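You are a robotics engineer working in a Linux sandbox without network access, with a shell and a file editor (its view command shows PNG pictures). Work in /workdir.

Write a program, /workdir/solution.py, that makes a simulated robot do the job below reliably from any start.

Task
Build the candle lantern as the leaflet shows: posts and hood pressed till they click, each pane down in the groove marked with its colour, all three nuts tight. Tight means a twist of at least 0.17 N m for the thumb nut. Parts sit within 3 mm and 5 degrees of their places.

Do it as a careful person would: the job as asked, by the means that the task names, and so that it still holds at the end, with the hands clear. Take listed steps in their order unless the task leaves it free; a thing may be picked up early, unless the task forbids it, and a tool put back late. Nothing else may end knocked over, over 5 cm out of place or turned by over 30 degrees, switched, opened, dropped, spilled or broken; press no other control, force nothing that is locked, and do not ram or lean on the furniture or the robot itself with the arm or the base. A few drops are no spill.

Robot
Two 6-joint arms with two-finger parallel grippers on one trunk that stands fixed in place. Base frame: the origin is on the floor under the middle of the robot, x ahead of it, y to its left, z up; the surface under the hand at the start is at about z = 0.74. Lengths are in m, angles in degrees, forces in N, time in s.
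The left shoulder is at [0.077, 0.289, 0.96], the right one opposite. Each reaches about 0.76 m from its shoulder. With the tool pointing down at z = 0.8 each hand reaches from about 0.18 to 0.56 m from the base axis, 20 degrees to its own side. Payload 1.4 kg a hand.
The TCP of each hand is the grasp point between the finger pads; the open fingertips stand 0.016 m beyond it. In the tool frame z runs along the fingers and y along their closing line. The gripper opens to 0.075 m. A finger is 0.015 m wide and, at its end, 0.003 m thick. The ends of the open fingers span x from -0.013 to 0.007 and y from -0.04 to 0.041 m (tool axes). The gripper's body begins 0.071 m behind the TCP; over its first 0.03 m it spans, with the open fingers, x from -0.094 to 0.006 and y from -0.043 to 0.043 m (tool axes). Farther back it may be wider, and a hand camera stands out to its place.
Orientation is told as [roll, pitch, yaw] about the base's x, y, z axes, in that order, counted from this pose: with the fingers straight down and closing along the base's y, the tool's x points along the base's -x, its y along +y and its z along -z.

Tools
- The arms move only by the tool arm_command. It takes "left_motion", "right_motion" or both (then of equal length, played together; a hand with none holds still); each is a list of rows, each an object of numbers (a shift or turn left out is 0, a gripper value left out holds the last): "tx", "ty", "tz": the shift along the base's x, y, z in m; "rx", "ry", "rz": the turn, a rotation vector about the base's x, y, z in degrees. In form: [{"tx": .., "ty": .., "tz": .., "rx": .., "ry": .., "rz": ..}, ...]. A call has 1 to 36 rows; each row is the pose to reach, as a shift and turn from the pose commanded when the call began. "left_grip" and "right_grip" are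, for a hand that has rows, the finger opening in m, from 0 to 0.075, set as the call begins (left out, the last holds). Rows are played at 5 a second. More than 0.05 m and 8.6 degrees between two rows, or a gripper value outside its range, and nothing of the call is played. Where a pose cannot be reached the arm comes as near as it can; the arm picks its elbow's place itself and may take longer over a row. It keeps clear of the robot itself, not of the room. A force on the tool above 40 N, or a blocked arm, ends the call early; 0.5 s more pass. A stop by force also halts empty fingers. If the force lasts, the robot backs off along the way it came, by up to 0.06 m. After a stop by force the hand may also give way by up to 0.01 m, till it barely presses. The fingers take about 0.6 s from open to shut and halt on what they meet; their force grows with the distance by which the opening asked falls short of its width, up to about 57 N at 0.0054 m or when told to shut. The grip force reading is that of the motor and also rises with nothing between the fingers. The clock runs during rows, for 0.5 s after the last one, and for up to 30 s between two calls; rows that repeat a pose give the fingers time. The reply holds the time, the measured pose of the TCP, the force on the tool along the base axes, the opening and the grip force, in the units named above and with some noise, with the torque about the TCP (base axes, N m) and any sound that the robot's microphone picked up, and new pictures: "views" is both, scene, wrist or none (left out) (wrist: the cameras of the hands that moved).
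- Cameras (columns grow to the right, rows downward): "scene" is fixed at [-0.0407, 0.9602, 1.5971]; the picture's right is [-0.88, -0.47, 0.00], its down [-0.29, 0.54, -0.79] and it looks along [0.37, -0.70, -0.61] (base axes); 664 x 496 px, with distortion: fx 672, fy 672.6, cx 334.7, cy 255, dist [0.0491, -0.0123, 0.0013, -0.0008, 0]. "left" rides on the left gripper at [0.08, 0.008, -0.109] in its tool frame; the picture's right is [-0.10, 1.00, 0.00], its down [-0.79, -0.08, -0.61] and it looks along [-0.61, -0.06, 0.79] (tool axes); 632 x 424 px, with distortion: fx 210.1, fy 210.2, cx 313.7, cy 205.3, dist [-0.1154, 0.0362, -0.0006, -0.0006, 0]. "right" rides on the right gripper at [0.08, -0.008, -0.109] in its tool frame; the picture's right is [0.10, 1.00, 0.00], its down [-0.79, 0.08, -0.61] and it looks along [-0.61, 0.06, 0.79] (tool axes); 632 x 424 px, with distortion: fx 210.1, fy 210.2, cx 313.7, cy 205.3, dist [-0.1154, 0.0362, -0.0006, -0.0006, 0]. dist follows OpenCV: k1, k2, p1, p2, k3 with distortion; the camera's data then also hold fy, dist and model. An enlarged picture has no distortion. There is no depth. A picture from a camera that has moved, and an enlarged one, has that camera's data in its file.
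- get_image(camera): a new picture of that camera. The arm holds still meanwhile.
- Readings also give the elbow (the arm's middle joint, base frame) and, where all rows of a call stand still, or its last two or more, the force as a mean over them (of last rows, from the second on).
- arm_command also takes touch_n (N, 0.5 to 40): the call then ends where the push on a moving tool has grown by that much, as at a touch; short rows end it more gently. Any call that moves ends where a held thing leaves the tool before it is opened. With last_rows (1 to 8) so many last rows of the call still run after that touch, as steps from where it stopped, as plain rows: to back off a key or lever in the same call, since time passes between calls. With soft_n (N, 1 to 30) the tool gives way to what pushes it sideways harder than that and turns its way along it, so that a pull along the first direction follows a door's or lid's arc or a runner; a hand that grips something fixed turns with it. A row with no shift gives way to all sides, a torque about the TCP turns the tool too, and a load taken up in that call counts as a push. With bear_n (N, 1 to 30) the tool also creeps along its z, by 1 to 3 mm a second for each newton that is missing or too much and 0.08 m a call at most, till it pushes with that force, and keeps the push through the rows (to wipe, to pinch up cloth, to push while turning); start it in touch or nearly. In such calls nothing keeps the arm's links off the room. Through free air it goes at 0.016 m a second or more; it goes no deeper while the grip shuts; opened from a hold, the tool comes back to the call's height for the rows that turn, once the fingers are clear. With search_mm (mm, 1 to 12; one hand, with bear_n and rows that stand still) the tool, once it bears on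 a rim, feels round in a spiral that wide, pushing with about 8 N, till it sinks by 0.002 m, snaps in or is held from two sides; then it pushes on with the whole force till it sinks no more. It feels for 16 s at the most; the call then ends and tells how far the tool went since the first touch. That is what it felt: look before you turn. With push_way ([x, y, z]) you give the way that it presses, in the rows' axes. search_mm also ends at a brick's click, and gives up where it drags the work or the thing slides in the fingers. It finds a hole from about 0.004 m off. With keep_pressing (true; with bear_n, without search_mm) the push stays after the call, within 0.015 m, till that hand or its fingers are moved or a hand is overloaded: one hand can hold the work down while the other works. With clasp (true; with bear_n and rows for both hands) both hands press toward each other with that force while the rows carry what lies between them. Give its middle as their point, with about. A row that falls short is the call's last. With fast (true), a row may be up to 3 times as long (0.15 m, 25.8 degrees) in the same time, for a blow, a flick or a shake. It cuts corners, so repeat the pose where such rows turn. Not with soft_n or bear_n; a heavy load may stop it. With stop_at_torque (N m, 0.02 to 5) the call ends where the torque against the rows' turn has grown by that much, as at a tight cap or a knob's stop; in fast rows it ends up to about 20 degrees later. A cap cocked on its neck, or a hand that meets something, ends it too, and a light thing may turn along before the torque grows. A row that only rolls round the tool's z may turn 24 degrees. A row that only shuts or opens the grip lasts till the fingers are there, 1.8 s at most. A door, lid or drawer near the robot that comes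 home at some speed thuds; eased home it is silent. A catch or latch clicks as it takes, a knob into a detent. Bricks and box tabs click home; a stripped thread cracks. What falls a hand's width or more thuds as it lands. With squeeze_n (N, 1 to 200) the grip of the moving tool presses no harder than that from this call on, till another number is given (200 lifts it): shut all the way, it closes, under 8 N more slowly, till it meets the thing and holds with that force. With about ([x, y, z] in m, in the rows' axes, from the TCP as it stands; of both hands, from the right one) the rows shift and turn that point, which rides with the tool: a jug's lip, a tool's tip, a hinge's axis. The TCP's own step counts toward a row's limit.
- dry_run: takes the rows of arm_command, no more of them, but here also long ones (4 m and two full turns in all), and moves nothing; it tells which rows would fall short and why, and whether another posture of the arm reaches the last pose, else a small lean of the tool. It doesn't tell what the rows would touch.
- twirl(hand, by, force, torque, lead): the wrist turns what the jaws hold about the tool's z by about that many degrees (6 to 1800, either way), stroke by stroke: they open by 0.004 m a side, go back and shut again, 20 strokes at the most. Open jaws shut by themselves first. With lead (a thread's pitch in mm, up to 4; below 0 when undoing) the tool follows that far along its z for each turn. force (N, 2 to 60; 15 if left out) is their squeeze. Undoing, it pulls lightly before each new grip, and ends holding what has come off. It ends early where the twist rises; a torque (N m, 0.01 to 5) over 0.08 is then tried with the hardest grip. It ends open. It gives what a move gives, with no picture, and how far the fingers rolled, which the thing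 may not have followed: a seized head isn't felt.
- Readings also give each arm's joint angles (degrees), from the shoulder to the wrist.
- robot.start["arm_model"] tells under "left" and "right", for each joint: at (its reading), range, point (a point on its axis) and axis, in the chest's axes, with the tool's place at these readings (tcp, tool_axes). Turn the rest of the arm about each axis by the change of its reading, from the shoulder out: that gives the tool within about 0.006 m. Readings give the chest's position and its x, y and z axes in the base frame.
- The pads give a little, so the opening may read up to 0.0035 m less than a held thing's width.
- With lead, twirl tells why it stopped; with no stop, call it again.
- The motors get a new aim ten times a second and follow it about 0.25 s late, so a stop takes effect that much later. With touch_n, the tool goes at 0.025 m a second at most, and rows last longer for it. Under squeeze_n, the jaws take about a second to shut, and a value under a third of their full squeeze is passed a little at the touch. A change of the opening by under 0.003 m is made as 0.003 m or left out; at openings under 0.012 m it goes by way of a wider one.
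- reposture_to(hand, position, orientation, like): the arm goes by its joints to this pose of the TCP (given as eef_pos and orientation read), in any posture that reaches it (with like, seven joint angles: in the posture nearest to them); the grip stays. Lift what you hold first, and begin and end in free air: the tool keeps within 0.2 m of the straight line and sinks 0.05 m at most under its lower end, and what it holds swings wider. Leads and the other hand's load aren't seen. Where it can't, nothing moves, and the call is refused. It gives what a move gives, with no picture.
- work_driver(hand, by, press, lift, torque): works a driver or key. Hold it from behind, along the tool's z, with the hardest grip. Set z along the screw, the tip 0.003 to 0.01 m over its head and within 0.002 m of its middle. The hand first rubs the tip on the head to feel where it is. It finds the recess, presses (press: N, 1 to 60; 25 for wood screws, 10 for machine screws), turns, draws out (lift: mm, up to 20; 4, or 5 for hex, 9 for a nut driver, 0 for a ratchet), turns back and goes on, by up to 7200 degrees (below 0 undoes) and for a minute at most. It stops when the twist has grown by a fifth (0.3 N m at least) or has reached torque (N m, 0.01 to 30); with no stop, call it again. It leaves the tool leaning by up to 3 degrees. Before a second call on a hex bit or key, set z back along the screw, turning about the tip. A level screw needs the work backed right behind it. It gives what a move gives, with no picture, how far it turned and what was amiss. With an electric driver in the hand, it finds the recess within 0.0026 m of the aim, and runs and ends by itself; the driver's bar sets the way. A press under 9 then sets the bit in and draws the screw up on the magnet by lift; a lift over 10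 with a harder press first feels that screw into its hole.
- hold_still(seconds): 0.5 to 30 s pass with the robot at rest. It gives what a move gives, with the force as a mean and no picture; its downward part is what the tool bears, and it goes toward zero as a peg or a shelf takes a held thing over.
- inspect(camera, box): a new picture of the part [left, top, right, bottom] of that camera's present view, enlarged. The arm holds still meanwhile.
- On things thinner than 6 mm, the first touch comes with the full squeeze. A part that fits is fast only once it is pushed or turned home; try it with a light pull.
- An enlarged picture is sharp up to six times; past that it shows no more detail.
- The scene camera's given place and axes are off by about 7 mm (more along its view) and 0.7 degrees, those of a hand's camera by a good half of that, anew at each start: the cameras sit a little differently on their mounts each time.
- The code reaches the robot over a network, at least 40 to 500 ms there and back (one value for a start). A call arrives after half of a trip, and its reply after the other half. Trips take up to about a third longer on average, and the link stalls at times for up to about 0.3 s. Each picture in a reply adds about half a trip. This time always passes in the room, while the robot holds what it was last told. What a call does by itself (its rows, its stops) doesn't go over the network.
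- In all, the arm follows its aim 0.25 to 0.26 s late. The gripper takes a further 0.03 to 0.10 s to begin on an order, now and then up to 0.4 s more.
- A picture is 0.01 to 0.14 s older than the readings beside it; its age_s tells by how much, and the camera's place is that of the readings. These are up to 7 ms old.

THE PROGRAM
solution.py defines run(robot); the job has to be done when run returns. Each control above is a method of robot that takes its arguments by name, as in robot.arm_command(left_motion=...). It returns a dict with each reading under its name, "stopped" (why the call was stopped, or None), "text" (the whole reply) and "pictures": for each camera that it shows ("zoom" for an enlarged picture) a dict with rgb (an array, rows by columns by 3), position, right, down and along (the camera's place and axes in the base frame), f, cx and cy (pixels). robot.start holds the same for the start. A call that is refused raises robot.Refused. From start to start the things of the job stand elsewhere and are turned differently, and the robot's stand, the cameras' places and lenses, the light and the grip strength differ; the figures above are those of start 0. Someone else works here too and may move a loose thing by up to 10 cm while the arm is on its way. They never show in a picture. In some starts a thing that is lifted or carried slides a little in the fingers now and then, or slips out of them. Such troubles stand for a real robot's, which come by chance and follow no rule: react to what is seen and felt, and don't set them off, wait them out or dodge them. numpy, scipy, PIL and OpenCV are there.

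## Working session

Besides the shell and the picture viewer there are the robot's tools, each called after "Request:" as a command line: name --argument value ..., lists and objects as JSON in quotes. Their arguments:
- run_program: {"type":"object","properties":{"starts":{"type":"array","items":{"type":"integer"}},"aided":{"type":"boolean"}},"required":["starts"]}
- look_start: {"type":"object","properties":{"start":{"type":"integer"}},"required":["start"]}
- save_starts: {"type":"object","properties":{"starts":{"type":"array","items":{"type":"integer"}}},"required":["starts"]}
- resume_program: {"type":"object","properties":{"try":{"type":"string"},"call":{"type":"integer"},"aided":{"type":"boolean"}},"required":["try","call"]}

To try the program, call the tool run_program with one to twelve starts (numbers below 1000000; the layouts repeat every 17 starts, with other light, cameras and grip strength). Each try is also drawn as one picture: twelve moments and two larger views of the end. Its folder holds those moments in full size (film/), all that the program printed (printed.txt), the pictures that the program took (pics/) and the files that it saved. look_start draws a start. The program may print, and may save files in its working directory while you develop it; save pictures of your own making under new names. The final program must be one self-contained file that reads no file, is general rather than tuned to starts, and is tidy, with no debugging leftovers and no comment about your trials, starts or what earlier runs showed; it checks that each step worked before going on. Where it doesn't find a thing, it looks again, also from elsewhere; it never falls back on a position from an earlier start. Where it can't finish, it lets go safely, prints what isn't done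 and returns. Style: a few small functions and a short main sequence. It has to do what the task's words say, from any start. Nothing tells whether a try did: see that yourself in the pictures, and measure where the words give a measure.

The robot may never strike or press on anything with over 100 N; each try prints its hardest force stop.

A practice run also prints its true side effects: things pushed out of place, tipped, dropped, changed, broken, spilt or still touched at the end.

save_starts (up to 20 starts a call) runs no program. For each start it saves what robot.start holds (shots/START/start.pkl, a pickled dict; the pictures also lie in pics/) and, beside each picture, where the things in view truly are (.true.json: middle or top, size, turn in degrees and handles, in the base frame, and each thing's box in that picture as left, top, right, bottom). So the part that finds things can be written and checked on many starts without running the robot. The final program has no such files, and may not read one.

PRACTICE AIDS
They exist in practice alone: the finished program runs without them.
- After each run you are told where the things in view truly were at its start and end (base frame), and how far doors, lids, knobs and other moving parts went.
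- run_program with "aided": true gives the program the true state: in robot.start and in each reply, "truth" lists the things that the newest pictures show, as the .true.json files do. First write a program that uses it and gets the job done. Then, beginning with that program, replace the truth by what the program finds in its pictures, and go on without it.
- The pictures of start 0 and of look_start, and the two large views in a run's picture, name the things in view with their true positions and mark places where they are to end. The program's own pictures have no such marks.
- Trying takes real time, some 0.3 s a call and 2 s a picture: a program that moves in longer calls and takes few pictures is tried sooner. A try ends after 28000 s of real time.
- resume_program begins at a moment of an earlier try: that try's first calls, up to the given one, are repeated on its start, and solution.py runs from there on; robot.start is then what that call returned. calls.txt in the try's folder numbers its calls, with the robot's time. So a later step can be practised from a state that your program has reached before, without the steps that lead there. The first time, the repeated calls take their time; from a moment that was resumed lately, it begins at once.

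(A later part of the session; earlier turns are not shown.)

```bash
cd /workdir; cat src/h_skills.py
```

```text
# ---------------------------------------------------------------- taking and putting

UNSTEADY = (SLEEVE, POST, PANE)


def rise_by(arm, height):
    arm.glide(ascent(arm, arm.angles)[:2 + int(height / 0.016)])


def press(arm, point, force):
    """Bear down at a point without leaning the hand, unless that asks too much of the wrist."""
    beyond = arm.bearing(arm.angles, point, -force * UP)
    if abs(beyond).max() < 12 * DEGREE:
        aim = arm.aiming(arm.angles) + beyond
        arm.play([*np.linspace(arm.aim, aim, 3 + int(force / 4))[1:], aim])


def reach_for(cell, thing, way, opening):
    """Look at a thing from above and go down to it."""
    arm = way.arm
    thing.put(way.start, thing.parent)
    go_alone(cell, arm, ascent(arm, *arm.way([thing.place @ way.hold]))[:5][-1], opening)
    view = cell.look(arm, thing.skin, 0.012 if thing.parent else 0.025)
    spread = doubt(0.003, 0.0005, 1.2, 1.5) if thing.parent else doubt(0.005, 0.0005, 0.2, 1.5)
    found = cell.fit(thing, [view], joined(blur_of(view, thing.place), spread))
    if found.quality < SEEN:
        raise Trouble(f'the {thing.kind.name} is not where it was')
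    thing.put(found.place, thing.parent)
    path = ascent(arm, *arm.way([thing.place @ way.hold]))
    arm.glide(path[3:0:-1] or path)
    arm.reach(thing.place @ way.hold, 0.0012)


def pinch(arm, kind, squeeze=200):
    arm.grip(0, squeeze)
    say('pinched', kind.name, arm.opening)  #DEV
    if not arm.grips(kind):
        raise Trouble(f'the fingers missed the {kind.name}')


def take(cell, thing, way):
    """Grasp a thing, and draw it out of what holds it."""
    arm, holder, lift = way.arm, thing.parent, lift_for(cell, thing)
    if not arm:
        raise Trouble(f'no hand can bring the {thing.kind.name} there')
    if holder is not arm:
        reach_for(cell, thing, way, thing.kind.grip.width + 0.02)
        pinch(arm, thing.kind)
        arm.relax()
        offset = apply(inverse(arm.place), (thing.place @ way.hold)[:3, 3]) * (1, 0, 1)
        thing.put(arm.place @ pose(offset) @ inverse(way.hold), arm)
        arm.expect_weight(thing.kind.weight)
        if holder:
            arm.move(raised(arm.place, lift), 0.006)


def draw_near(cell, thing):
    """Drag a low thing that is hardly in reach nearer, under the tips of the shut fingers."""
    obstacles, ways = cell.obstacles([thing]), []
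    tips = 0.0045, 0, thing.kind.shape.skin[:, 2].max() + (-0.004 if thing.kind is CUP else 0.007)
    for arm, angle in itertools.product(cell.arms, (0, -25, 25, -50, 50)):
        shift = spin(UP * (bearing_to(arm, thing.middle) + angle) * DEGREE) @ (-0.055, 0, 0)
        swept = np.concatenate([obstacles - share * shift for share in (0, 0.6, 1.2)])
        detour = (angle / 30) ** 2 + 150 * (0.03 - clearance(thing.skin + shift, obstacles).min(initial=0.03))
        for tilt, roll in itertools.product((48, 54, 60), (90, -90)):
            hold = pointing(tips, 0, tilt) @ turned(roll) @ pose((0, 0, -0.016))
            cost, start = easiest(cell, arm, thing.place @ thing.part.turns(), hold, 0.04, 0, swept)
            if cost < np.inf:
                ways.append((Plan(cost + detour, tilt, arm, inverse(thing.place) @ start @ hold, thing.place), shift))
    if not ways:
        return
    way, shift = min(ways, key=lambda option: option[0].cost)
    say('RAKE', thing.kind.name, way.cost, way.tilt, way.arm.name, shift, sorted(round(float(w.cost), 1) for w, _ in ways)[:8])  #DEV
    reach_for(cell, thing, way, 0)
    path = way.arm.way(line(way.arm.place, pose(shift) @ way.arm.place, 0.005))
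    way.arm.bear_along([way.arm.angles] * 4 + path, 1.5)
    rise_by(way.arm, 0.04)
    thing.put(pose(shift) @ thing.place)
    find_again(cell, thing)


def release(thing, parent=None):
    arm = thing.parent
    arm.expect_weight(0)
    arm.relax()
    thing.put(thing.place, parent)
    arm.grip(thing.kind.grip.width + 0.012)


def looseness(thing):
    """How far a held thing may have slid and turned between the pads."""
    if thing.kind is BASE:
        return carry(pose(thing.kind.grip.point)) @ doubt(0.002, 0.002, 4, 8)
    return carry(inverse(thing.local)) @ np.diag([0.003, 0.0004, 0.003, 0.006, 0.04, 0.006])


def see_held(cell, thing, slack=1):
    found = cell.fit(thing, [cell.look(thing.parent, thing.skin, 0.015 * slack)], slack * looseness(thing))
    if found.quality < SEEN:
        raise Trouble(f'the {thing.kind.name} has slipped')
    thing.put(found.place, thing.parent)


def transfer(cell, thing, way):
    """Take a thing and put it down.  The heavy base goes in one sweep, as the arm cannot halt with it in the air."""
    take(cell, thing, way)
    arm, place = way.arm, way.end
    path = route(cell, arm, *arm.way([raised(place, 0.02 + 0.014 * (thing.kind in UNSTEADY)) @ inverse(thing.local)]))
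    if thing.kind is not BASE:
        arm.glide(path)
        see_held(cell, thing)
        path = []
    path += arm.way(raised(place, height) @ inverse(thing.local) for height in (0.013, 0.007, 0.003))
    aims = arm.leading(path)[0]
    arm.expect_weight(0)
    rest = arm.aiming(*arm.way([raised(place, -0.003) @ inverse(thing.local)]))
    arm.play([*aims, *np.linspace(aims[-1], rest, 5)[1:], rest])
    release(thing)
    thing.put(upright(thing.place))
    rise_by(arm, 0.05)


# ---------------------------------------------------------------- fitting parts to the lantern

def register(cell, view, leads):
    """Make the lantern and a view of it agree, by moving the lantern if the view leads, else the view."""
    lantern = cell.lantern
    spread = joined(blur_of(view, lantern.place), doubt(0.002, 0.001, 0.2, 1))
    found = cell.fit(lantern, [view], spread)
    if found.quality < SEEN:
        return False
    if leads:
        lantern.put(found.place)
    view.place = lantern.place @ inverse(found.place) @ view.place
    cover = np.linalg.inv(found.firmness + np.linalg.inv(spread @ spread.T))
    view.blur = carry(lantern.place) @ joined(np.linalg.cholesky(cover), doubt(0.0001, 0.0001, 0.02, 0.02))
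    return True


def measure(cell, arm, thing):
    """Find a thing's place at the lantern with both hands' cameras, in the frame of the working arm."""
    points = np.r_[cell.lantern.skin[::5], thing.skin[::5]]
    views = [cell.look(camera, points, 0.006) for camera in (arm, arm.partner) if not parked(camera)]
    views = [view for view in views if register(cell, view, view.camera is arm)]
    if not views:
        raise Trouble('the lantern is not where it was')
    spread = looseness(thing) if thing.parent is views[0].camera else doubt(0.003, 0.003, 2, 2)
    firm, slid = (cell.fit(thing, views, joined(share * spread, carry(inverse(thing.place)) @ views[0].blur))
                  for share in (0.25, 1.3))
    found = slid if slid.quality > firm.quality + 0.08 else firm
    if found.quality < SEEN:
        raise Trouble(f'the {thing.kind.name} is not where it should be')
    thing.put(found.place, thing.parent)


def off_seat(cell, thing, seat):
    """How far a thing is from its seat: sideways, in height, and in degrees."""
    miss = gap(cell.lantern.place @ seat, thing.place)
    say('    off', (miss[:3] * 1e3).round(1), (miss[3:] / DEGREE).round(1))  #DEV
    return norm(miss[:2]), miss[2], norm(miss[3:6 if thing.kind.period else 5]) / DEGREE


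def tool_at(cell, thing, seat, height):
    """The tool's place for the thing that it holds to be at a height above its seat."""
    return raised(cell.lantern.place @ seat, height) @ inverse(thing.local)


def line_up(cell, thing, seat, mouth):
    arm = thing.parent
    for height in (0.008, 0.004, 0.006, 0.003, 0.003):
        if mouth == thing.kind.mouths[0]:
            arm.reach(tool_at(cell, thing, seat, mouth + height), 0.001, thing.local)
        else:
            arm.move(tool_at(cell, thing, seat, mouth + height), 0.006, False)
        measure(cell, arm, thing)
        aside, _, degrees = off_seat(cell, thing, seat)
        if aside < 0.0011 and degrees < 1.2 and height < 0.007:
            break


def wriggle(thing):
    """Bear lightly on a held thing while drawing its lower end round in a spiral, so that it finds its way in."""
    forces = [spin(UP * k * np.pi / 4) @ (0.4 + 0.045 * k, 0, -2.5) for k in range(32)]
    thing.parent.push(thing.place[:3, 3], forces + [-UP])
    say('    wriggled')  #DEV


def caught(thing):
    """Whether a held thing is kept from going to and fro."""
    arm, ends = thing.parent, []
    angles, point = arm.angles, thing.place[:3, 3]
    outward = unit((point - arm.shoulder[:3, 3]) * (1, 1, 0))
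    for force in (2.5, -2.5):
        arm.play([arm.aiming(angles) + arm.bearing(angles, point, force * outward - UP)] * 3)
        ends.append(thing.place[:2, 3])
    say('    PLAY %.1f' % (1e3 * norm(ends[0] - ends[1])))  #DEV
    return norm(ends[0] - ends[1]) < 0.0055


def sunk(cell, thing, seat, mouth):
    """Whether a held thing has gone into a mouth: by the arm's readings, or else by the pictures."""
    if off_seat(cell, thing, seat)[1] < mouth - 0.003:
        return True
    measure(cell, thing.parent, thing)
    return off_seat(cell, thing, seat)[1] < mouth - 0.004


def enter(cell, thing, seat, mouth):
    """Line a held thing up above a mouth and lower it in; where it stands on the rim, try again."""
    for _ in range(4):
        line_up(cell, thing, seat, mouth)
        thing.parent.move(tool_at(cell, thing, seat, max(mouth - 0.007, -0.002)), 0.003, False)
        if thing.kind is not NUT and sunk(cell, thing, seat, mouth):
            return
        wriggle(thing)
        if caught(thing) if thing.kind is NUT else sunk(cell, thing, seat, mouth):
            return
        say('RIM', thing.kind.name, mouth)  #DEV
    raise Trouble(f'the {thing.kind.name} does not go in')


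def push_home(cell, thing, seat):
    """Lower a thing to its seat and press it lightly, or ever harder till it clicks.  Returns whether it did."""
    arm, clicks = thing.parent, cell.clicks
    arm.move(tool_at(cell, thing, seat, -0.002), 0.008, False)
    off_seat(cell, thing, seat)  #DEV
    point = apply(thing.place, np.array(thing.kind.grip.point))
    with contextlib.suppress(Trouble):
        for force in (12, 15, 18, 21, 25, 29) if thing.kind.clicks else (5,):
            if cell.clicks <= clicks:
                press(arm, point, force)
                say('    pressed', force)  #DEV
    off_seat(cell, thing, seat)  #DEV
    return thing.kind.clicks and cell.clicks > clicks


def insert(cell, thing, way):
    """Take a thing, lower it into the seat at the end of its way, and see that it stays there."""
    take(cell, thing, way)
    kind, arm, lantern = thing.kind, way.arm, cell.lantern
    seat, rise = inverse(lantern.place) @ way.end, kind.mouths[0] + HOVER
    go_alone(cell, arm, *arm.way([tool_at(cell, thing, seat, rise)]))
    travel(cell, arm.partner, viewpoint(cell, thing, way, rise), WIDE)
    measure(cell, arm, thing)
    off_seat(cell, thing, seat)  #DEV
    for mouth in kind.mouths:
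        enter(cell, thing, seat, mouth)
    thing.done = push_home(cell, thing, seat)
    release(thing)
    rise_by(arm, 0.03)
    if not thing.done:
        measure(cell, arm, thing)
        aside, height, degrees = off_seat(cell, thing, seat)
        say('SEATED', kind.name, (1e3 * gap(lantern.place @ seat, thing.place)[:3]).round(1), '%.1f' % degrees)  #DEV
        if aside > 0.005 or degrees > 5 or height > (0.0005 if kind.clicks else 0.0055):
            raise Trouble(f'the {kind.name} does not sit in its place')
    thing.put(lantern.place @ seat, lantern)
    lantern.put(upright(lantern.place))


# ---------------------------------------------------------------- screwing the nuts down

NUT_OPENING = NUT.grip.width + 0.012
SNUG, TIGHT = 0.06, 0.25


def stroke(cell, arm, nut, hold):
    """The longest run of postures, 8 degrees apart, in which a hand can turn a nut clockwise."""
    obstacles, runs = cell.obstacles([nut]), [[]]
    for angle in range(0, 720, 8):
        angles = arm.solve(raised(nut.place, 0.001) @ turned(-angle) @ hold)
        if angles is not None and strain(angles) < 2.5 and crowding(arm.places(angles), NUT_OPENING, obstacles) < 1:
            runs[-1].append(angles)
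        else:
            runs.append([])
    return max(runs, key=len)


def nearest(arm, path):
    return norm(np.array(path) - arm.angles).argmin()


def turn(arm, path, force=0):
    """Turn a nut along a path, bearing lightly on it.  Returns the twist against the turn."""
    arm.bear_along(path, force)
    say('    turn', len(path), arm.reply[arm.name + '_ft_torque'], arm.reply[arm.name + '_wrist_force'], arm.opening, ((path[-1] - arm.angles) / DEGREE).round(1))  #DEV
    return arm.reply[arm.name + '_ft_torque'][2]


def tighten(arm, path, idle):
    """Turn a nut on in small steps with the hardest grip, while it resists but is not tight.  Returns the twist."""
    pinch(arm, NUT)
    at, twists = min(nearest(arm, path), len(path) - 2), []
    while at < len(path) - 1:
        at += 0.5 if len(twists) < 2 else np.clip((TIGHT - max(twists[-2:])) / 0.1, 0.5, 2)
        angles = np.array([np.interp(at, range(len(path)), joint) for joint in np.transpose(path)])
        twists.append(turn(arm, [angles]) - idle)
        if len(twists) > 1 and np.mean(twists[-2:]) > TIGHT or len(twists) > 2 and np.mean(twists[-2:]) < SNUG:
            break
    return np.mean(twists[-2:])


def let_nut_go(arm):
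    arm.relax()
    arm.grip(NUT_OPENING)


def reach_nut(cell, nut):
    """Put the open hand that can turn it farthest around a nut.  Returns the arm and its stroke."""
    choices = [(arm, holding(NUT.grip, 0, tilt), tilt) for arm in cell.arms for tilt in (10, 18, 26)]
    arm, hold, _ = max(choices, key=lambda choice: len(stroke(cell, choice[0], nut, choice[1])) - choice[2] / 4)
    path = stroke(cell, arm, nut, hold)
    say('STROKE', arm.name, _, len(path))  #DEV
    if len(path) < 10:
        raise Trouble('no hand can turn the nut')
    go_alone(cell, arm, ascent(arm, path[len(path) // 2])[:3][-1], NUT_OPENING)
    register(cell, cell.look(arm, cell.lantern.skin, 0.006), True)
    path = stroke(cell, arm, nut, hold)
    arm.glide(ascent(arm, path[len(path) // 2])[1::-1])
    return arm, path


def run_down(arm, nut, path):
    """Run a nut down with a grip so light that it slips once the nut is home, then tighten it."""
    twist = 0
    for _ in range(500 // len(path)):
        arm.glide(path[nearest(arm, path)::-1])
        if norm((arm.place - arm.places(path[0])[-1])[:3, 3]) > 0.0015:
            arm.reach(arm.places(path[0])[-1], 0.0012)
        nearly = nut.done or nut.screwed > 1700
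        if twist < SNUG and not nut.done:
            pinch(arm, NUT, 8)
            try:
                nut.idle_twists.append(turn(arm, path[:-4] if nearly else path, 0 if nearly else 1))
            except Trouble:
                nearly = True
                let_nut_go(arm)
                arm.reach(arm.places(path[min(nearest(arm, path), len(path) - 5)])[-1], 0.0012)
            nut.screwed += 8 * nearest(arm, path)
        if nearly or twist >= SNUG:
            twist = tighten(arm, path, np.median(nut.idle_twists or [0.05]))
        let_nut_go(arm)
        if twist > TIGHT:
            say('TIGHT after', nut.screwed, 'twist %.2f' % twist)  #DEV
            return
    raise Trouble('the nut does not get tight')


def screw_down(cell, nut, seat):
    nut.local = seat
    arm, path = reach_nut(cell, nut)
    run_down(arm, nut, path)
    rise_by(arm, 0.03)
    measure(cell, arm, nut)
    height, nut.local = off_seat(cell, nut, seat)[1], seat
    cell.lantern.put(upright(cell.lantern.place))
    if height > 0.003:
        raise Trouble('the nut is stuck on its rod')
```

```bash
cd /workdir; cat src/w_main.py; cat src/e_cell.py
```

```text
# ---------------------------------------------------------------- after a mishap

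def free_hands(cell):
    """Open a hand that holds nothing, and draw both hands up."""
    for arm in cell.arms:
        for thing in arm.children[:]:
            if thing.done or not arm.grips(thing.kind):
                thing.put(thing.place)
                arm.expect_weight(0)
        if arm.shut and not arm.children:
            arm.grip(arm.opening + 0.012)
        if not parked(arm) and all(thing.kind is not BASE for thing in arm.children):
            rise_by(arm, 0.04 + sum(sum(thing.kind.mouths[:1]) for thing in arm.children))


def recover(cell, thing):
    """Find out where the lantern is, and the thing that was being worked with."""
    lantern, (rack, local) = cell.lantern, thing.home
    if thing.done:
        thing.put(thing.place, lantern)
    if thing.parent in cell.arms:
        see_held(cell, thing, 4)
    if not lantern.parent:
        find_again(cell, lantern)
    if thing.parent not in cell.arms and thing is not lantern and not thing.done:
        nooks = [(lantern, lantern.place @ seat) for seat in open_seats(cell, thing.part)]
        if norm((thing.place - lantern.place)[:2, 3]) < 0.085:
            nooks.append((lantern, thing.place))
        if rack:
            find_again(cell, rack)
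            nooks.append((rack, rack.place @ local))
        near = [(holder, place) for holder, place in nooks if norm((place - thing.place)[:2, 3]) < 0.04]
        find_again(cell, thing, near if cell.retries % 3 else ())


def persist(step, cell, *arguments):
    """Do a step; after a mishap get the hands clear, take stock and try again, a little differently."""
    for attempt in range(7):
        cell.retries = attempt
        try:
            if attempt:
                free_hands(cell)
            if attempt and arguments:
                recover(cell, arguments[0])
            return step(cell, *arguments)
        except Exception as trouble:
            print('Mishap:', trouble)
            mishap(cell, *arguments[:1])  #DEV
    raise Trouble('too many mishaps')


def withdraw(cell):
    """Put down what the hands hold, and take them out of the way."""
    with contextlib.suppress(Trouble):
        free_hands(cell)
    for arm in cell.arms:
        for thing in arm.children[:]:
            rack, local = thing.home
            with contextlib.suppress(Trouble):
                if rack:
                    transfer(cell, thing, plan(cell, thing, rack.place @ local, 0.034))
                else:
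                    move_aside(cell, thing)
    for arm in cell.arms:
        with contextlib.suppress(Trouble):
            park(cell, arm)


# ---------------------------------------------------------------- the job

def way_aside(cell, thing, kept_free=np.zeros((0, 3)), **options):
    spots = itertools.islice(free_spots(cell, thing, kept_free), 3)
    ways = [plan(cell, thing, spot, 0.02, **options) for spot in spots]
    say('ASIDE', thing.kind.name, list(options), [(round(float(w.cost), 2), w.tilt) for w in ways])  #DEV
    return min(ways, key=lambda way: way.cost, default=Plan(np.inf))


def move_aside(cell, thing, kept_free=np.zeros((0, 3))):
    """Put a loose thing down at a free spot in easy reach."""
    way = way_aside(cell, thing, kept_free)
    if way.cost > AWKWARD and thing.part in (CUP, NUT) and not thing.parent:
        draw_near(cell, thing)
        way = way_aside(cell, thing, kept_free)
    transfer(cell, thing, way)


def take_upright(cell, thing, seat):
    """Take a lying sleeve or post so that it can go to its seat, if a hand can.  Returns whether it did."""
    lying = resting(thing.part, 90)
    turns = [turn @ inverse(lying) for turn in thing.part.turns()]
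    way = plan(cell, thing, cell.lantern.place @ seat, thing.part.mouths[0] + HOVER, turns, (48, 40, -34, -26))
    say('UPRIGHT', way.cost, way.tilt, way.arm and way.arm.name)  #DEV
    if way.cost < AWKWARD:
        take(cell, thing, way)
        thing.kind, thing.local = thing.part, thing.local @ lying
    return way.cost < AWKWARD


def set_upright(cell, thing, seat):
    """Right a fallen thing, a quarter turn at a time.  Where no hand can do that, lay it so that one can."""
    rod = thing.part in UNSTEADY
    for count in range(8):
        if thing.kind is thing.part or rod and take_upright(cell, thing, seat):
            return
        angles = (20, 85) if count < 2 or not rod else CHANCE.uniform(0, 120, 3)
        choices = [([turned(side * angle) for side in (1, -1)], TILTS) for angle in angles]
        if not rod:
            choices.insert(0, ([turned(angle) @ thing.kind.righting for angle in range(0, 360, 15)], (48, -34)))
        ways = (way_aside(cell, thing, turns=turns, tilts=tilts) for turns, tilts in choices)
        way = next((way for way in ways if way.cost < AWKWARD), None)
        if way:
            transfer(cell, thing, way)
            find_again(cell, thing)
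        elif not thing.parent:
            draw_near(cell, thing)
    raise Trouble(f'the {thing.kind.name} does not stand up')


def carry_base(cell, base, goal):
    way = plan(cell, base, goal, 0.025)
    say('BASE WAY', way.cost, way.tilt, way.arm and way.arm.name, goal[:2, 3])  #DEV
    transfer(cell, base, way)
    if not look_closely(cell, base):
        raise Trouble('the base is not where it was put')


def set_up_base(cell):
    """Clear the place where both hands can work on the lantern, and put the base there."""
    goal = station(cell)
    for thing in cell.things:
        if thing.kind in LOOSE and clearance(thing.skin, footprint(goal)).min() < 0.02:
            persist(move_aside, cell, thing, footprint(goal))
    persist(carry_base, cell, cell.lantern, goal)
    persist(read_marks, cell, cell.lantern)
    persist(read_panes, cell, *cell.all(PANE_RACK))


def open_seats(cell, kind):
    """The seats that still lack their part, the farthest from the left arm first."""
    taken = [child.local[:3, 3] for child in cell.lantern.children if child.kind is kind and child.done]
    seats = [seat for seat in SEATS.get(kind, ()) if all(norm(seat[:3, 3] - place) > 0.01 for place in taken)]
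    return sorted(seats, key=lambda seat: -norm((cell.lantern.place @ seat - cell.arms[0].shoulder)[:3, 3]))


def part_for(cell, kind, seat):
    """The nearest loose part that suits a seat."""
    parts = [thing for thing in cell.all(kind) if not thing.done]
    if kind is PANE:
        parts = [pane for pane in parts if pane.orange == cell.marks[round(heading(seat[:3, 3])) % 360]]
    return min(parts, key=lambda thing: norm((thing.place - cell.lantern.place @ seat)[:3, 3]))


def plan_to(cell, thing, seat):
    return plan(cell, thing, cell.lantern.place @ seat, thing.kind.mouths[0] + HOVER)


def next_seat(cell, kind):
    """The seat to fill next.  Of the slots the hardest goes first, while others are left to pass a pane over."""
    seats = open_seats(cell, kind)
    if kind is PANE:
        return max(seats, key=lambda seat: plan_to(cell, part_for(cell, kind, seat), seat).cost)
    return seats[0]


def pass_over(cell, pane, seat, limit):
    """Stand a pane in a slot from which the other hand can take it to its own, if that costs less than the limit."""
    place, parent, options = pane.place, pane.parent, []
    for slot in open_seats(cell, PANE):
        first = plan_to(cell, pane, slot)
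        pane.put(cell.lantern.place @ slot)
        options.append((first.cost + plan_to(cell, pane, seat).cost, first))
        pane.put(place, parent)
    cost, way = min(options, key=lambda option: option[0])
    say('PASS', cost, limit)  #DEV
    if cost < limit:
        insert(cell, pane, way)


def bring(cell, thing, seat):
    """Bring a part to its seat; by way of another place, if one grip does not serve."""
    way = plan_to(cell, thing, seat)
    say('PLAN', thing.kind.name, way.cost, way.tilt)  #DEV
    steep = way.tilt > {HOOD: 26, CUP: 42, CANDLE: 42, NUT: 42, PANE: 42}.get(thing.kind, 50)
    if steep or way.cost > AWKWARD:
        if thing.kind is PANE:
            pass_over(cell, thing, seat, way.cost + AWKWARD * steep)
        elif thing.kind not in UNSTEADY:
            move_aside(cell, thing)
        way = plan_to(cell, thing, seat)
    say('WAY', thing.kind.name, way.cost, way.arm and way.arm.name, way.tilt)  #DEV
    insert(cell, thing, way)


def install(cell, thing, seat):
    on_rod = thing.kind is NUT and thing.parent is cell.lantern and norm((thing.local - seat)[:2, 3]) < 0.005
    if not (thing.done or on_rod):
        set_upright(cell, thing, seat)
        bring(cell, thing, seat)
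    if thing.kind is NUT:
        screw_down(cell, thing, raised(seat, -THREAD))
    thing.done = True


def build(cell, kind):
    """Install all parts of a kind.  The first nuts are tried again, as the later ones may have slackened them."""
    steps = []
    for _ in SEATS[kind]:
        seat = next_seat(cell, kind)
        steps.append((part_for(cell, kind, seat), seat))
        persist(install, cell, *steps[-1])
    for step in steps[:-1] if kind is NUT else ():
        persist(install, cell, *step)


def run(robot):
    cell = Cell(robot)
    try:
        persist(survey, cell)
        set_up_base(cell)
        for kind in SEATS:
            build(cell, kind)
        if cell.clicks < len(SEATS[POST] + SEATS[HOOD]):
            print('A post or the hood may not be clicked in: a click is missing.')
    except Trouble as trouble:
        undone = [kind.name for kind in SEATS if sum(thing.done for thing in cell.all(kind)) < len(SEATS[kind])]
        print(f'The lantern is unfinished ({trouble}). Not done:', ', '.join(undone))
    withdraw(cell)


# ---------------------------------------------------------------- the table and what is on it

class Thing:
    """A part or a rack.  It stands free, or goes along with a parent: a thing or an arm."""

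    def __init__(self, kind, place, parent=None):
        self.kind = self.part = kind
        self.children, self.parent, self.done = [], None, False
        self.orange, self.screwed, self.idle_twists = None, 0, []
        self.put(place, parent)
        self.home = parent, self.local

    def put(self, place, parent=None):
        if self.parent:
            self.parent.children.remove(self)
        if parent:
            parent.children.append(self)
        self.parent, self.local = parent, inverse(parent.place) @ place if parent else place

    @property
    def place(self):
        return self.parent.place @ self.local if self.parent else self.local

    @property
    def skin(self):
        return apply(self.place, self.whole().skin)

    @property
    def middle(self):
        skin = self.skin
        return (skin.min(0) + skin.max(0)) / 2

    def whole(self):
        """The thing's shape together with that of its children."""
        return sum((child.whole().at(child.local) for child in self.children), self.kind.shape)

    def family(self):
        return [self, *self.children]


@dataclass
class Sighting:
    """A thing (or None, for the fingers) as a camera saw it."""
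    camera: Camera
    posture: tuple
    thing: Thing
    seen: np.ndarray
    weight: np.ndarray

    def misfit(self):
        """The weighted misfit, and its slopes by the camera's errors and by the thing's place."""
        place, slopes = self.camera.placed(self.posture)
        target = self.thing.place if self.thing else self.camera.places(*self.posture)[-1]
        if not self.thing:
            slopes[:, :36] = 0
        return (self.weight @ gap(self.seen, inverse(place) @ target),
                -self.weight @ carry(inverse(target)) @ slopes, self.weight[:, (0, 1, 5)])


class Cell:
    """The robot and all that is known of the table."""

    def __init__(self, robot):
        self.scene, self.arms = Camera(robot, 'scene'), [Arm(robot, 'left'), Arm(robot, 'right')]
        self.arms[0].partner, self.arms[1].partner = self.arms[::-1]
        self.things, self.sightings, self.edge, self.marks, self.retries = [], [], 0, {}, 0

    def all(self, kind):
        return [thing for thing in self.things if thing.part is kind]

    @property
    def lantern(self):
        return self.all(BASE)[0]

    @property
    def clicks(self):
        """How many more joints were heard to snap in than to pop out."""
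        return sum(camera.clicks for camera in (self.scene, *self.arms))

    def shapes(self, without=()):
        return [t.kind.shape.at(t.place) for t in self.things if t not in without]

    def hiders(self, without=(), panes=False):
        shapes = self.shapes(without if panes else [*without, *self.all(PANE)])
        return [body for shape in shapes for body in shape.solids]

    def obstacles(self, without=()):
        return np.concatenate([shape.skin for shape in self.shapes(without)] + [np.zeros((1, 3))])

    def look(self, camera, points, margin):
        view = camera.look(points, margin)
        for arm in self.arms:
            view.hiders += arm.shape().solids[:7] if arm is camera else (arm.shape() + arm.limbs()).solids
        return view

    def fit(self, thing, views, spread):
        return fit(views, thing.whole(), thing.place, spread, self.hiders(thing.family()))

    def note(self, view, thing, found):
        """Keep a fit for the calibration."""
        cover = np.linalg.inv(found.firmness + np.eye(6)) + doubt(0.0003, 0.0003, 0.1, 0.1) ** 2
        self.sightings.append(Sighting(view.camera, view.posture, thing, inverse(view.place) @ found.place,
                                       np.linalg.cholesky(np.linalg.inv(cover)).T))

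    def calibrate(self):
        """Find the errors of cameras and arms, and the places of the things, that fit all sightings."""
        cameras = [self.scene, *self.arms]
        things = list(dict.fromkeys(s.thing for s in self.sightings if s.thing))
        ends = np.cumsum([0] + [len(c.errors) for c in cameras] + [3] * len(things))
        columns = {owner: slice(a, b) for owner, a, b in zip(cameras + things, ends, ends[1:])}
        sizes = np.concatenate([c.sizes for c in cameras] + [np.ones(3 * len(things))])
        for tolerance in (1e6, 1e3, 100, 30):
            firmness, pull = np.diag(sizes ** -2.0), np.zeros(len(sizes))
            for camera in cameras:
                pull[columns[camera]] = (camera.usual - camera.errors) / camera.sizes ** 2
            for sighting in self.sightings:
                misfit, by_camera, by_thing = sighting.misfit()
                slopes = np.zeros((6, len(sizes)))
                slopes[:, columns[sighting.camera]] = by_camera
                if sighting.thing:
                    slopes[:, columns[sighting.thing]] = by_thing
                trust = 1 / (1 + misfit @ misfit / tolerance)
                firmness += trust * slopes.T @ slopes
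                pull -= trust * slopes.T @ misfit
            step = np.linalg.solve(firmness, pull)
            for camera in cameras:
                own = columns[camera]
                camera.errors = camera.errors + step[own]
                camera.spread = np.linalg.cholesky(np.linalg.inv(firmness[own, own]))
            for thing in things:
                x, y, turn = step[columns[thing]]
                thing.put(nudge(thing.place, (x, y, 0, 0, 0, turn)))


def blur_of(view, place):
    """How far a thing may seem off in a view, for want of knowing the camera's place."""
    return joined(carry(inverse(place)) @ view.camera.placed(view.posture)[1] @ view.camera.spread,
                  doubt(0.0007, 0.0007, 0.15, 0.15))


# ---------------------------------------------------------------- moving without touching

# The room that each solid of the hand needs, and that it would like to have.
NEEDS = np.array([-0.001] * 2 + [0.001] * 4 + [0.004] * 4)
LIKES = np.array([0.003] * 2 + [0.008] * 4 + [0.018] * 4)
RESERVE = np.array([4, 4, 12, 3, 4, 3]) * DEGREE
PACE = np.array([0.08] * 3 + [0.15] * 3)
AWKWARD = 10


def crowding(places, opening, obstacles, margin=0.0, load=()):
    """How much the arm is crowded in a posture: 0 if it is free, infinite if it would touch."""
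    tool, solids = places[-1], hand_shape(round(min(opening, WIDE), 3)).solids + list(load)
    near = apply(inverse(tool), obstacles[norm(obstacles - tool[:3, 3]) < 0.25 + margin])
    rooms = []
    for body in solids:
        close = near[norm(near - body.middle) < body.radius + 0.02 + margin]
        distances = (close @ body.faces[:, :3].T + body.faces[:, 3]).max(1)
        rooms.append(distances.min(initial=(body.corners @ tool[2, :3]).min() + tool[2, 3] - TABLE))
    elbow, wrist = places[2:4, :3, 3]
    joints = np.linspace(wrist, elbow, 6)[:4]
    rooms.append(min(min(norm(obstacles - joint).min(), joint[2] - TABLE) for joint in joints) - 0.05)
    needs, likes = (np.r_[limits, [limits[2]] * len(load), limits[-1]] for limits in (NEEDS, LIKES))
    if (rooms < needs).any():
        return np.inf
    return 2 * (np.maximum((likes + margin - rooms) / (likes + margin - needs), 0) ** 2).sum()


def overreach(angles):
    """How far the joints come into the reserve that is kept for corrections."""
    return max(0, (LOWEST + RESERVE - angles).max(), (angles - HIGHEST + RESERVE.min()).max())


def strain(angles):
    """How awkward a posture is."""
    bend, beyond = (angles[2] - STRAIGHT) / DEGREE, overreach(angles)
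    return (2 * (max(0, 45 - bend) / 33) ** 2 + (angles[4] / 1.1) ** 2 + 0.6 * (angles[5] / 1.9) ** 4
            + 2 * AWKWARD * (beyond > 0) + 100 * beyond)


def ascent(arm, angles):
    """Postures from this one upward, drawn in where the arm must."""
    tool, path = arm.places(angles)[-1], [angles]
    inward = unit((arm.shoulder - tool)[:3, 3] * (1, 1, 0))
    while tool[2, 3] < TABLE + 0.4:
        for step in (UP, unit(2 * UP + inward), unit(UP + inward), unit(UP + 2 * inward), inward):
            higher = arm.solve(pose(0.016 * step) @ tool)
            if higher is not None and (len(path) < 4 or overreach(higher) <= overreach(path[-1])):
                break
        else:
            break
        tool = pose(0.016 * step) @ tool
        path.append(higher)
    return path


def joint_line(arm, start, end):
    change = gap(arm.places(start)[-1], arm.places(end)[-1])
    count = max(norm(change[:3]) / 0.03, norm(change[3:]) / (7 * DEGREE), (abs(end - start) / PACE).max())
    return np.linspace(start, end, int(count) + 2)


def route(cell, arm, angles, opening=None):
    """A path up, across and down to a posture, as high as it takes to clear everything."""
    obstacles = np.r_[cell.obstacles(arm.children), arm.partner.shape().skin[::3], arm.partner.limbs().skin[::13]]
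    load = [body.at(thing.local) for thing in arm.children for body in thing.kind.shape.solids]
    width, routes = max(arm.opening, opening or 0), []
    up, down = ascent(arm, arm.angles), ascent(arm, angles)
    heights = [np.array([arm.places(a)[-1, 2, 3] for a in path[:-1]]) for path in (up, down)]

    def tightness(posture, margin):
        return min(crowding(arm.places(posture), width, obstacles, margin, load), 100)

    upright_cost = functools.lru_cache(None)(lambda k, n: tightness((up, down)[k][n], 0))
    for height in np.arange(TABLE, TABLE + 0.43, 0.032):
        rise, fall = (int((h < height).sum()) for h in heights)
        across = joint_line(arm, up[rise], down[fall])
        margin = min(0.008 + 0.005 * len(across), 0.038)
        tight = sum(tightness(posture, margin) for posture in np.linspace(across[0], across[-1], 2 * len(across)))
        passed = sum(upright_cost(k, n) for k, count in enumerate((rise, fall)) for n in range(2, count))
        routes.append((tight + passed + 0.03 * (rise + fall), [*up[:rise + 1], *across, *down[fall::-1]]))
        if tight < 0.2:
            break
    cost, path = min(routes, key=lambda option: option[0])
    say(f'travel {arm.name} cost {cost:.2f} rows {len(path)} of {len(routes)}')  #DEV
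    if cost >= 100:
        raise Trouble('no free way')
    return [np.mean(path[k:k + 3], 0) for k in range(len(path))]


def travel(cell, arm, angles, opening=None):
    arm.glide(route(cell, arm, angles, opening), opening)
    if abs(arm.angles - angles).max() > 0.1:
        arm.take_over(arm.reply)
        raise Trouble('the arm falls short')


def parking(arm):
    return np.array([42 * arm.side, 2, 6, -14, 0, -7 * arm.side]) * DEGREE


def parked(arm):
    return abs(arm.angles - parking(arm)).max() < 0.1


def park(cell, arm):
    if not parked(arm):
        travel(cell, arm, parking(arm))


def go_alone(cell, arm, angles, opening=None):
    """Travel with the other arm out of the way."""
    park(cell, arm.partner)
    travel(cell, arm, angles, opening)


def gazing(point, distance, yaw, tilt, lean, roll=0):
    """The tool's place for its camera to see a point, lean degrees off the fingers' direction."""
    axes = (pointing((0, 0, 0), yaw, tilt) @ turned(roll))[:3, :3]
    return pose(point - axes @ (distance * np.array([-np.sin(lean * DEGREE), 0, np.cos(lean * DEGREE)])
                                + (0.08, 0, -0.109)), axes)


def bearing_to(arm, point):
    return heading(point[:2] - arm.shoulder[:2, 3])


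def aloft(arm, tool, height=0.21):
    """The angles for a place of the tool that is well above the table, or None."""
    lowest = min(tool[2, 3], (tool @ arm.mount)[2, 3])
    return arm.solve(tool) if lowest > TABLE + height and tool[0, 3] > 0.2 and tool[1, 3] * arm.side > -0.12 else None
```

```bash
cd /workdir; cat src/c_vision.py; cat src/g_plan.py
```

```text
# ---------------------------------------------------------------- fitting wire models to pictures

class View:
    """An enlarged picture, the place of its camera, and the robot's own solids in it."""

    def __init__(self, picture, camera):
        self.focal, self.centre = picture['f'], np.array([picture['cx'], picture['cy']])
        self.light = cv2.GaussianBlur((picture['rgb'].astype('f4') / 255) ** 2, (0, 0), 0.8)
        self.size = np.array(self.light.shape[1::-1])
        self.camera, self.posture = camera, camera.posture(picture)
        self.place, self.blur, self.hiders, self.maps = camera.placed(self.posture)[0], np.zeros((6, 6)), [], {}

    def project(self, points):
        seen = apply(inverse(self.place), points)
        return seen[..., :2] / np.maximum(seen[..., 2:], 0.01) * self.focal + self.centre

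    def shows(self, pixels):
        return ((pixels > 3) & (pixels < self.size - 4)).all(-1)

    def gather(self, maps, layers, points):
        """The values of maps (of any scale) at points; 0 outside the picture."""
        pixels = self.project(points)
        index = ((pixels + 0.5) * maps.shape[2] / self.size[0]).astype(int)
        index = np.clip(index, 0, np.array(maps.shape[:0:-1]) - 1)
        return np.where(self.shows(pixels), maps[layers, index[..., 1], index[..., 0]], 0).astype('f4')

    def edge_maps(self, blur, contrast):
        """Blurred maps of the edges' strength, for eight directions."""
        if (blur, contrast) not in self.maps:
            scale = 1 if blur < 4 else 0.5
            image = cv2.resize(255 * np.sqrt(self.light), None, fx=scale, fy=scale, interpolation=cv2.INTER_AREA)
            gx, gy = (cv2.Sobel(image, -1, *order, scale=1 / 8) for order in ((1, 0), (0, 1)))
            xx, yy, xy = (np.einsum('ijk,ijk->ij', a, b) for a, b in ((gx, gx), (gy, gy), (gx, gy)))
            power, angle = (xx + yy) / (image.mean(2) + 30) ** 2, np.arctan2(2 * xy, xx - yy)
            strength = power / (power + contrast ** 2)
            layers = (strength * np.exp(6 * np.cos(angle - np.float32(k * np.pi / 4)) - 6) for k in range(8))
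            layers = (cv2.GaussianBlur(cv2.GaussianBlur(m, (0, 0), 1) ** 2, (0, 0), blur * scale) for m in layers)
            self.maps[blur, contrast] = np.sqrt(np.array(list(layers)) * blur * scale).astype('f2')
        return self.maps[blur, contrast]

    def tint(self, hue):
        """A map of how well each pixel's colour goes with a material."""
        colour = np.sqrt(self.light)
        colour *= 0.5 / np.median(colour[::4, ::4], (0, 1))
        red, green, blue = colour.transpose(2, 0, 1)
        strength = (colour.max(2) - colour.min(2)) / (colour.max(2) + 0.05)
        if hue == WAX:
            return np.clip(2 - 5 * strength, 0, 1) * np.clip(10 * green - 2.8, 0, 1)
        if hue == WALNUT:
            return np.clip(4.5 - 10 * red, 0, 1) * np.clip(12 * (red - blue) / (red + 0.05), 0, 1)
        if hue == GLASS:
            return np.clip(5 * strength - 0.7, 0, 1)
        shade = (green - blue) / np.maximum(red - blue, 0.01)
        return np.clip(5 * strength - 0.7, 0, 1) * np.exp(-((shade - hue) / 0.3) ** 2)

    def crossings(self, pixels, normals, reach, contrast):
        """Offsets and strengths of the picture's edges along short lines through pixels."""
        steps = np.arange(-reach - 2, reach + 2.1, 0.5)
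        spots = pixels[:, None] + steps[:, None] * normals[:, None]
        along = normals[:, None, ::-1] * (1, -1)
        profile = sum(cv2.remap(self.light, (spots + k * along).astype('f4'), None, cv2.INTER_LINEAR,
                                borderMode=cv2.BORDER_REPLICATE) for k in (-1.5, 0, 1.5)) / 3
        slope, level = norm(profile[:, 2:] - profile[:, :-2]), profile[:, 2:-2].mean(2) + 1e-4
        a, b, c = slope[:, :-2], slope[:, 1:-1], slope[:, 2:]
        power, peak = (b / (2 * level + 0.235 * np.sqrt(level))) ** 2, (b > a) & (b >= c)
        offsets = steps[2:-2] + 0.25 * (a - c) / np.minimum(a - 2 * b + c, -1e-6)
        return offsets * peak, power / (power + contrast ** 2) * peak


class Outline:
    """The edge points of a shape that one view shows."""

    def __init__(self, view, shape, place, hiders=()):
        eye = view.place[:3, 3]
        self.view, self.contrast = view, shape.contrast
        self.points, self.ways = shape.outline(apply(inverse(place), eye))
        spots = apply(place, self.points)
        keep = view.shows(view.project(spots)) & ((spots - eye) @ view.place[:3, 2] > 0.02)
        keep &= abs((unit(spots - eye) * (self.ways @ place[:3, :3].T)).sum(1)) < 0.98
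        keep[keep] &= ~hidden(self.points[keep], apply(inverse(place), eye), shape.solids)
        keep[keep] &= ~hidden(spots[keep], eye, [*hiders, *view.hiders])
        self.points, self.ways = self.points[keep], self.ways[keep]

    def drawn(self, place):
        """Pixels, the edges' normals there, and how the pixels move as the place is nudged."""
        view, local = self.view, inverse(self.view.place) @ place
        seen = apply(local, self.points)
        slopes = (local[:2, :3] - seen[:, :2, None] / seen[:, 2:, None] * local[2, :3]) * view.focal / seen[:, 2:, None]
        normals = unit(np.einsum('nij,nj->ni', slopes, self.ways))[:, ::-1] * (1, -1)
        slopes = np.concatenate([slopes, np.cross(self.points[:, None], slopes)], 2)
        return view.project(apply(place, self.points)), normals, slopes

    def sample(self, place, count):
        """Some of the points, with the layer of the edge maps that each belongs to."""
        some = np.random.default_rng(0).permutation(len(self.points))[:count]
        normals = self.drawn(place)[1][some]
        return self.points[some], np.round(np.arctan2(normals[:, 1], normals[:, 0]) * 8 / np.pi).astype(int) % 8

    def measure(self, place, width):
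        """For each point: the slope of its offset, the offset of the nearest edge, and a weight."""
        pixels, normals, slopes = self.drawn(place)
        offsets, strengths = self.view.crossings(pixels, normals, int(2.5 * width) + 1, self.contrast)
        weights = strengths ** 2 * np.exp(-0.5 * (offsets / width) ** 2)
        best = np.arange(len(pixels)), weights.argmax(1)
        return np.einsum('ni,nij->nj', normals, slopes), offsets[best], weights[best]


@dataclass
class Fit:
    """A fitted place, how firmly the pictures hold it, and the share of so many edge points that they show."""
    place: np.ndarray = None
    firmness: np.ndarray = None
    quality: float = 0
    count: int = 0

    @property
    def evidence(self):
        return (self.quality - 0.15) * self.count


def outlines(views, shape, place, hiders):
    found = [Outline(view, shape, place, hiders) for view in views]
    return [outline for outline in found if len(outline.points) >= 12]


def search(traces, place, spread):
    """Try random places within the spread, from coarse to fine, and return the best."""
    random = np.random.default_rng(0)
    samples = [trace.sample(place, 200 // len(traces)) for trace in traces]
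    motion = np.concatenate([trace.drawn(place)[2] for trace in traces]) @ spread
    _, reach, ways = np.linalg.svd(motion.reshape(-1, 6) / np.sqrt(len(motion)), full_matrices=False)
    best, scatter = np.zeros((1, 6)), 1.2 * np.eye(6)
    for blur in [b for b in (12, 12, 6, 6, 3, 3, 1.5, 1.5) if b <= max(norm(reach) / 2, 3)]:
        tries = np.r_[best, random.choice(best, 1000) + random.normal(size=(1000, 6)) @ scatter]
        steps = tries @ spread.T
        turns = Rotation.from_rotvec(steps[:, 3:]).as_matrix().transpose(0, 2, 1)
        score = sum(trace.view.gather(trace.view.edge_maps(blur, trace.contrast), layers,
                                      apply(place, points @ turns + steps[:, None, :3])).sum(1)
                    for trace, (points, layers) in zip(traces, samples))
        best = tries[np.argsort(0.004 * (tries ** 2).sum(1) - score / (score.max() + 1e-9))[:30]]
        scatter = np.minimum(0.7 * blur / (reach + 1e-9), 0.5)[:, None] * ways
    return nudge(place, spread @ best[0])


def fit(views, shape, guess, spread, hiders=()):
    """The place near the guess where the shape's edges lie on those of the pictures.

    The unknowns are a nudge within the spread, and for each view one within its own blur.
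    """
    traces = outlines(views, shape, guess, hiders)
    place = search(traces, guess, spread) if traces else guess
    step = np.r_[np.linalg.solve(spread, gap(guess, place)), np.zeros(6 * len(views))]
    local = carry(inverse(guess))
    mixes = {view: np.hstack([spread] + [local @ other.blur * (other is view) for other in views]) for view in views}
    for widths in ((3, 2, 1.5), (1.5, 1, 1, 1)):
        traces = outlines(views, shape, place, hiders)
        if not traces:
            return Fit(guess, np.zeros((6, 6)))
        for width in widths:
            measures = [trace.measure(nudge(guess, mixes[trace.view] @ step), width) for trace in traces]
            slopes, offsets, weights = map(np.concatenate, zip(*measures))
            mixed = np.concatenate([m[0] @ mixes[trace.view] for m, trace in zip(measures, traces)])
            trust = weights / (1.5 * width) ** 2
            step += np.linalg.solve(mixed.T * trust @ mixed + np.eye(len(step)), mixed.T * trust @ offsets - step)
            place = nudge(guess, spread @ step[:6])
    return Fit(place, slopes.T * trust @ slopes, weights.mean(), len(weights))


def likeness(view, shape, hue, starts, spots):
    """How well colours and edges go with a shape, for each of the starts moved to each of the spots."""
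    tint, skin = view.tint(hue)[None], shape.skin[::len(shape.skin) // 30 + 1]
    scores = np.array([view.gather(tint, 0, spots[:, None] + apply(start, skin)).mean(1) for start in starts])
    scores[scores < 0.3] = 0
    patches = np.round(spots[:, :2] / 0.1) @ (1, 100)
    for start, score in zip(starts, scores):
        for patch in np.unique(patches[score > 0]):
            near = (patches == patch) & (score > 0)
            place = pose(spots[near].mean(0)) @ start
            points, layers = Outline(view, shape, place).sample(place, 100)
            edges = view.gather(view.edge_maps(3, shape.contrast), layers, spots[near, None] + apply(start, points))
            score[near] *= edges.sum(1) / (len(points) + 10)
    return scores


def scan(views, shape, hue, starts, spots, hiders):
    """The likeliest places of a shape, as one of the starts moved to one of the spots."""
    scores, counts = np.zeros((len(starts), len(spots))), np.full(len(spots), 0.5)
    for view in views:
        shown = view.shows(view.project(spots))
        shown[shown] = ~hidden(spots[shown] + 0.015 * UP, view.place[:3, 3], hiders + view.hiders)
        if shown.any():
            scores[:, shown] += likeness(view, shape, hue, starts, spots[shown])
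            counts += shown
    scores, places = scores / counts, []
    least = 0.3 * scores.max(initial=0.03)
    while len(places) < 5 and scores.max(initial=0) > least:
        k, spot = np.unravel_index(scores.argmax(), scores.shape)
        places.append(pose(spots[spot]) @ starts[k])
        scores[:, norm(spots - spots[spot]) < max(0.02, 0.4 * np.ptp(shape.skin, axis=0)[:2].min())] = 0
    return places


# ---------------------------------------------------------------- choosing arms, grips and places

TILTS = (10, 18, 26, 34, 42, 49, 54, 60, 65)
HOVER = 0.01
CHANCE = np.random.default_rng(0)


@dataclass
class Plan:
    """An arm, the tool's place in the part's axes, and the part's places at the start and the end."""
    cost: float
    tilt: float = 90
    arm: Arm = None
    hold: np.ndarray = None
    start: np.ndarray = None
    end: np.ndarray = None


def holding(grip, yaw, tilt):
    """The tool's place in a part's axes: the pads' middle line at the point, their lowest corner at the floor."""
    past = (grip.point[2] - grip.floor - 0.007 * abs(np.sin(tilt * DEGREE))) / np.cos(tilt * DEGREE)
    tool = pointing(grip.point, yaw, tilt) @ pose((0, 0, max(past, grip.past) - 0.016))
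    return raised(tool, grip.floor - apply(tool, np.array([(0.007, 0, 0.016), (-0.005, 0, 0.016)]))[:, 2].min())


def easiest(cell, arm, places, hold, rise, opening, obstacles):
    """The cost of the place where the hand gets best at a part and can rise with it, and that place."""
    options, best = [], (np.inf, None)
    for place in places:
        high = arm.solve(raised(place @ hold, rise))
        low = high if high is None else arm.solve(place @ hold)
        if low is not None:
            cost = (strain(high) + strain(low)) / 2 + 0.5 * cell.retries * CHANCE.random()
            options.append((cost, place, (low, (low + high) / 2, high)))
    for cost, place, postures in sorted(options, key=lambda option: option[0]):
        for posture in postures:
            if cost < best[0]:
                cost += crowding(arm.places(posture), opening, obstacles)
        if cost < best[0]:
            best = cost, place
    return best


def lift_for(cell, thing):
    """How far a thing must go straight up to come free."""
    return thing.kind.mouths[0] + HOVER if thing.parent is cell.lantern else 0.034


def plan(cell, thing, end, rise, turns=None, tilts=TILTS):
    """The best way to bring a thing to an end, in any of its turns there, coming down by rise."""
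    kind, best = thing.kind, Plan(np.inf)
    starts, ends = thing.place @ kind.turns(), end @ (turns or kind.turns())
    here, there = cell.obstacles(), cell.obstacles([thing])
    if thing.parent in cell.arms:
        hold = inverse(thing.local)
        cost, end = easiest(cell, thing.parent, ends, hold, rise, kind.grip.width + 0.012, there)
        return Plan(cost, 0, thing.parent, hold, thing.place, end) if cost < np.inf else best
    for tilt, yaw, arm in itertools.product(tilts, kind.grip.yaws, cell.arms):
        cost, hold = (tilt / 40) ** 2, holding(kind.grip, yaw, tilt)
        if cost < best.cost:
            taking, start = easiest(cell, arm, starts, hold, lift_for(cell, thing), kind.grip.width + 0.02, here)
            if cost + taking < best.cost:
                putting, end = easiest(cell, arm, ends, hold, rise, kind.grip.width + 0.012, there)
                if cost + taking + putting < best.cost:
                    best = Plan(cost + taking + putting, tilt, arm, hold, start, end)
    return best


def free_spots(cell, thing, kept_free=np.zeros((0, 3))):
    """Places on the table with room around them, those in easy reach first.  They face the nearer shoulder."""
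    spots = table_spots(0, 2, 0.02)
    spots = spots[(spots[:, 0] > cell.edge + 0.035) & (spots[:, 0] < 0.62) & (abs(spots[:, 1]) < 0.48)]
    room = clearance(spots, np.r_[cell.obstacles([thing]), kept_free]) - np.ptp(thing.skin[:, :2], axis=0).max() / 2
    reach = np.min([norm((spots - arm.shoulder[:3, 3])[:, :2]) for arm in cell.arms], 0)
    costs = abs(reach - 0.37) + 2 * np.maximum(0.05 - room, 0) + 0.15 * norm(spots - thing.middle)
    costs[room < 0.015] = np.inf
    while costs.min() < np.inf:
        spot = spots[costs.argmin()]
        costs[norm(spots - spot) < 0.05] = np.inf
        yield standing(spot, bearing_to(cell.arms[int(spot[1] < 0)], spot) + 180)


def station(cell):
    """Where to build: near the edge between the racks, turned so that the arms reach all the sides."""
    base, choices = cell.lantern, []
    fixed = np.concatenate([t.skin for t in cell.things if t.kind in LANDMARKS and t is not base])
    for x, y in itertools.product(max(cell.edge + 0.08, 0.39) + np.arange(3) * 0.01, np.arange(-0.06, 0.16, 0.005)):
        place = standing((x, y), bearing_to(cell.arms[0], np.array([x, y])) + 72)
        room = clearance(footprint(place), fixed).min()
        choices.append((abs(y - 0.04) + 3 * x + 4 * max(0.022 - room, 0) + (room < 0.004), place))
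    return min(choices, key=lambda choice: choice[0])[1]


def footprint(place):
    return np.concatenate([polygon(48, radius, 0) for radius in (0.092, 0.07, 0.045, 0.02)]) + place[:3, 3]


def viewpoint(cell, thing, way, rise):
    """The posture in which the free hand best watches a thing go to the end of its way."""
    watcher, hand = way.arm.partner, hand_shape(round(thing.kind.grip.width, 3))
    hands = [hand.at(raised(way.end @ way.hold, height)) for height in (0, rise, rise + 0.04)]
    obstacles = np.concatenate([cell.obstacles([thing]), way.arm.limbs().skin[::13]] + [h.skin[::3] for h in hands])
    sights = [apply(raised(way.end, height), thing.kind.shape.skin[::9]) for height in (0, rise)]
    point, hiders = (sights[1].mean(0) + cell.lantern.middle) / 2, cell.hiders([thing])
    own_line = unit((way.end @ way.hold @ way.arm.mount - way.end)[:2, 3])
    choices = []
    for yaw, tilt, distance in itertools.product((0, -25, 25, -50, 50), (20, 35, 50), (0.28, 0.33, 0.38)):
        choices.append(aloft(watcher, gazing(point, distance, bearing_to(watcher, point) + yaw, tilt, 18)))

    def cost(angles):
        places = watcher.places(angles)
        eye = (places[-1] @ watcher.mount)[:3, 3]
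        blocked = sum(hidden(points, eye, hiders + shape.solids).mean() for points, shape in zip(sights, hands))
        return (0.5 * strain(angles) + 2 * blocked + 2 * (own_line @ unit((eye - way.end[:3, 3])[:2])) ** 2
                + 5 * norm(eye - point) + 3 * crowding(places, WIDE, obstacles, 0.06)
                + 0.3 * abs(angles - watcher.angles).max())

    return min((angles for angles in choices if angles is not None), key=cost)
```

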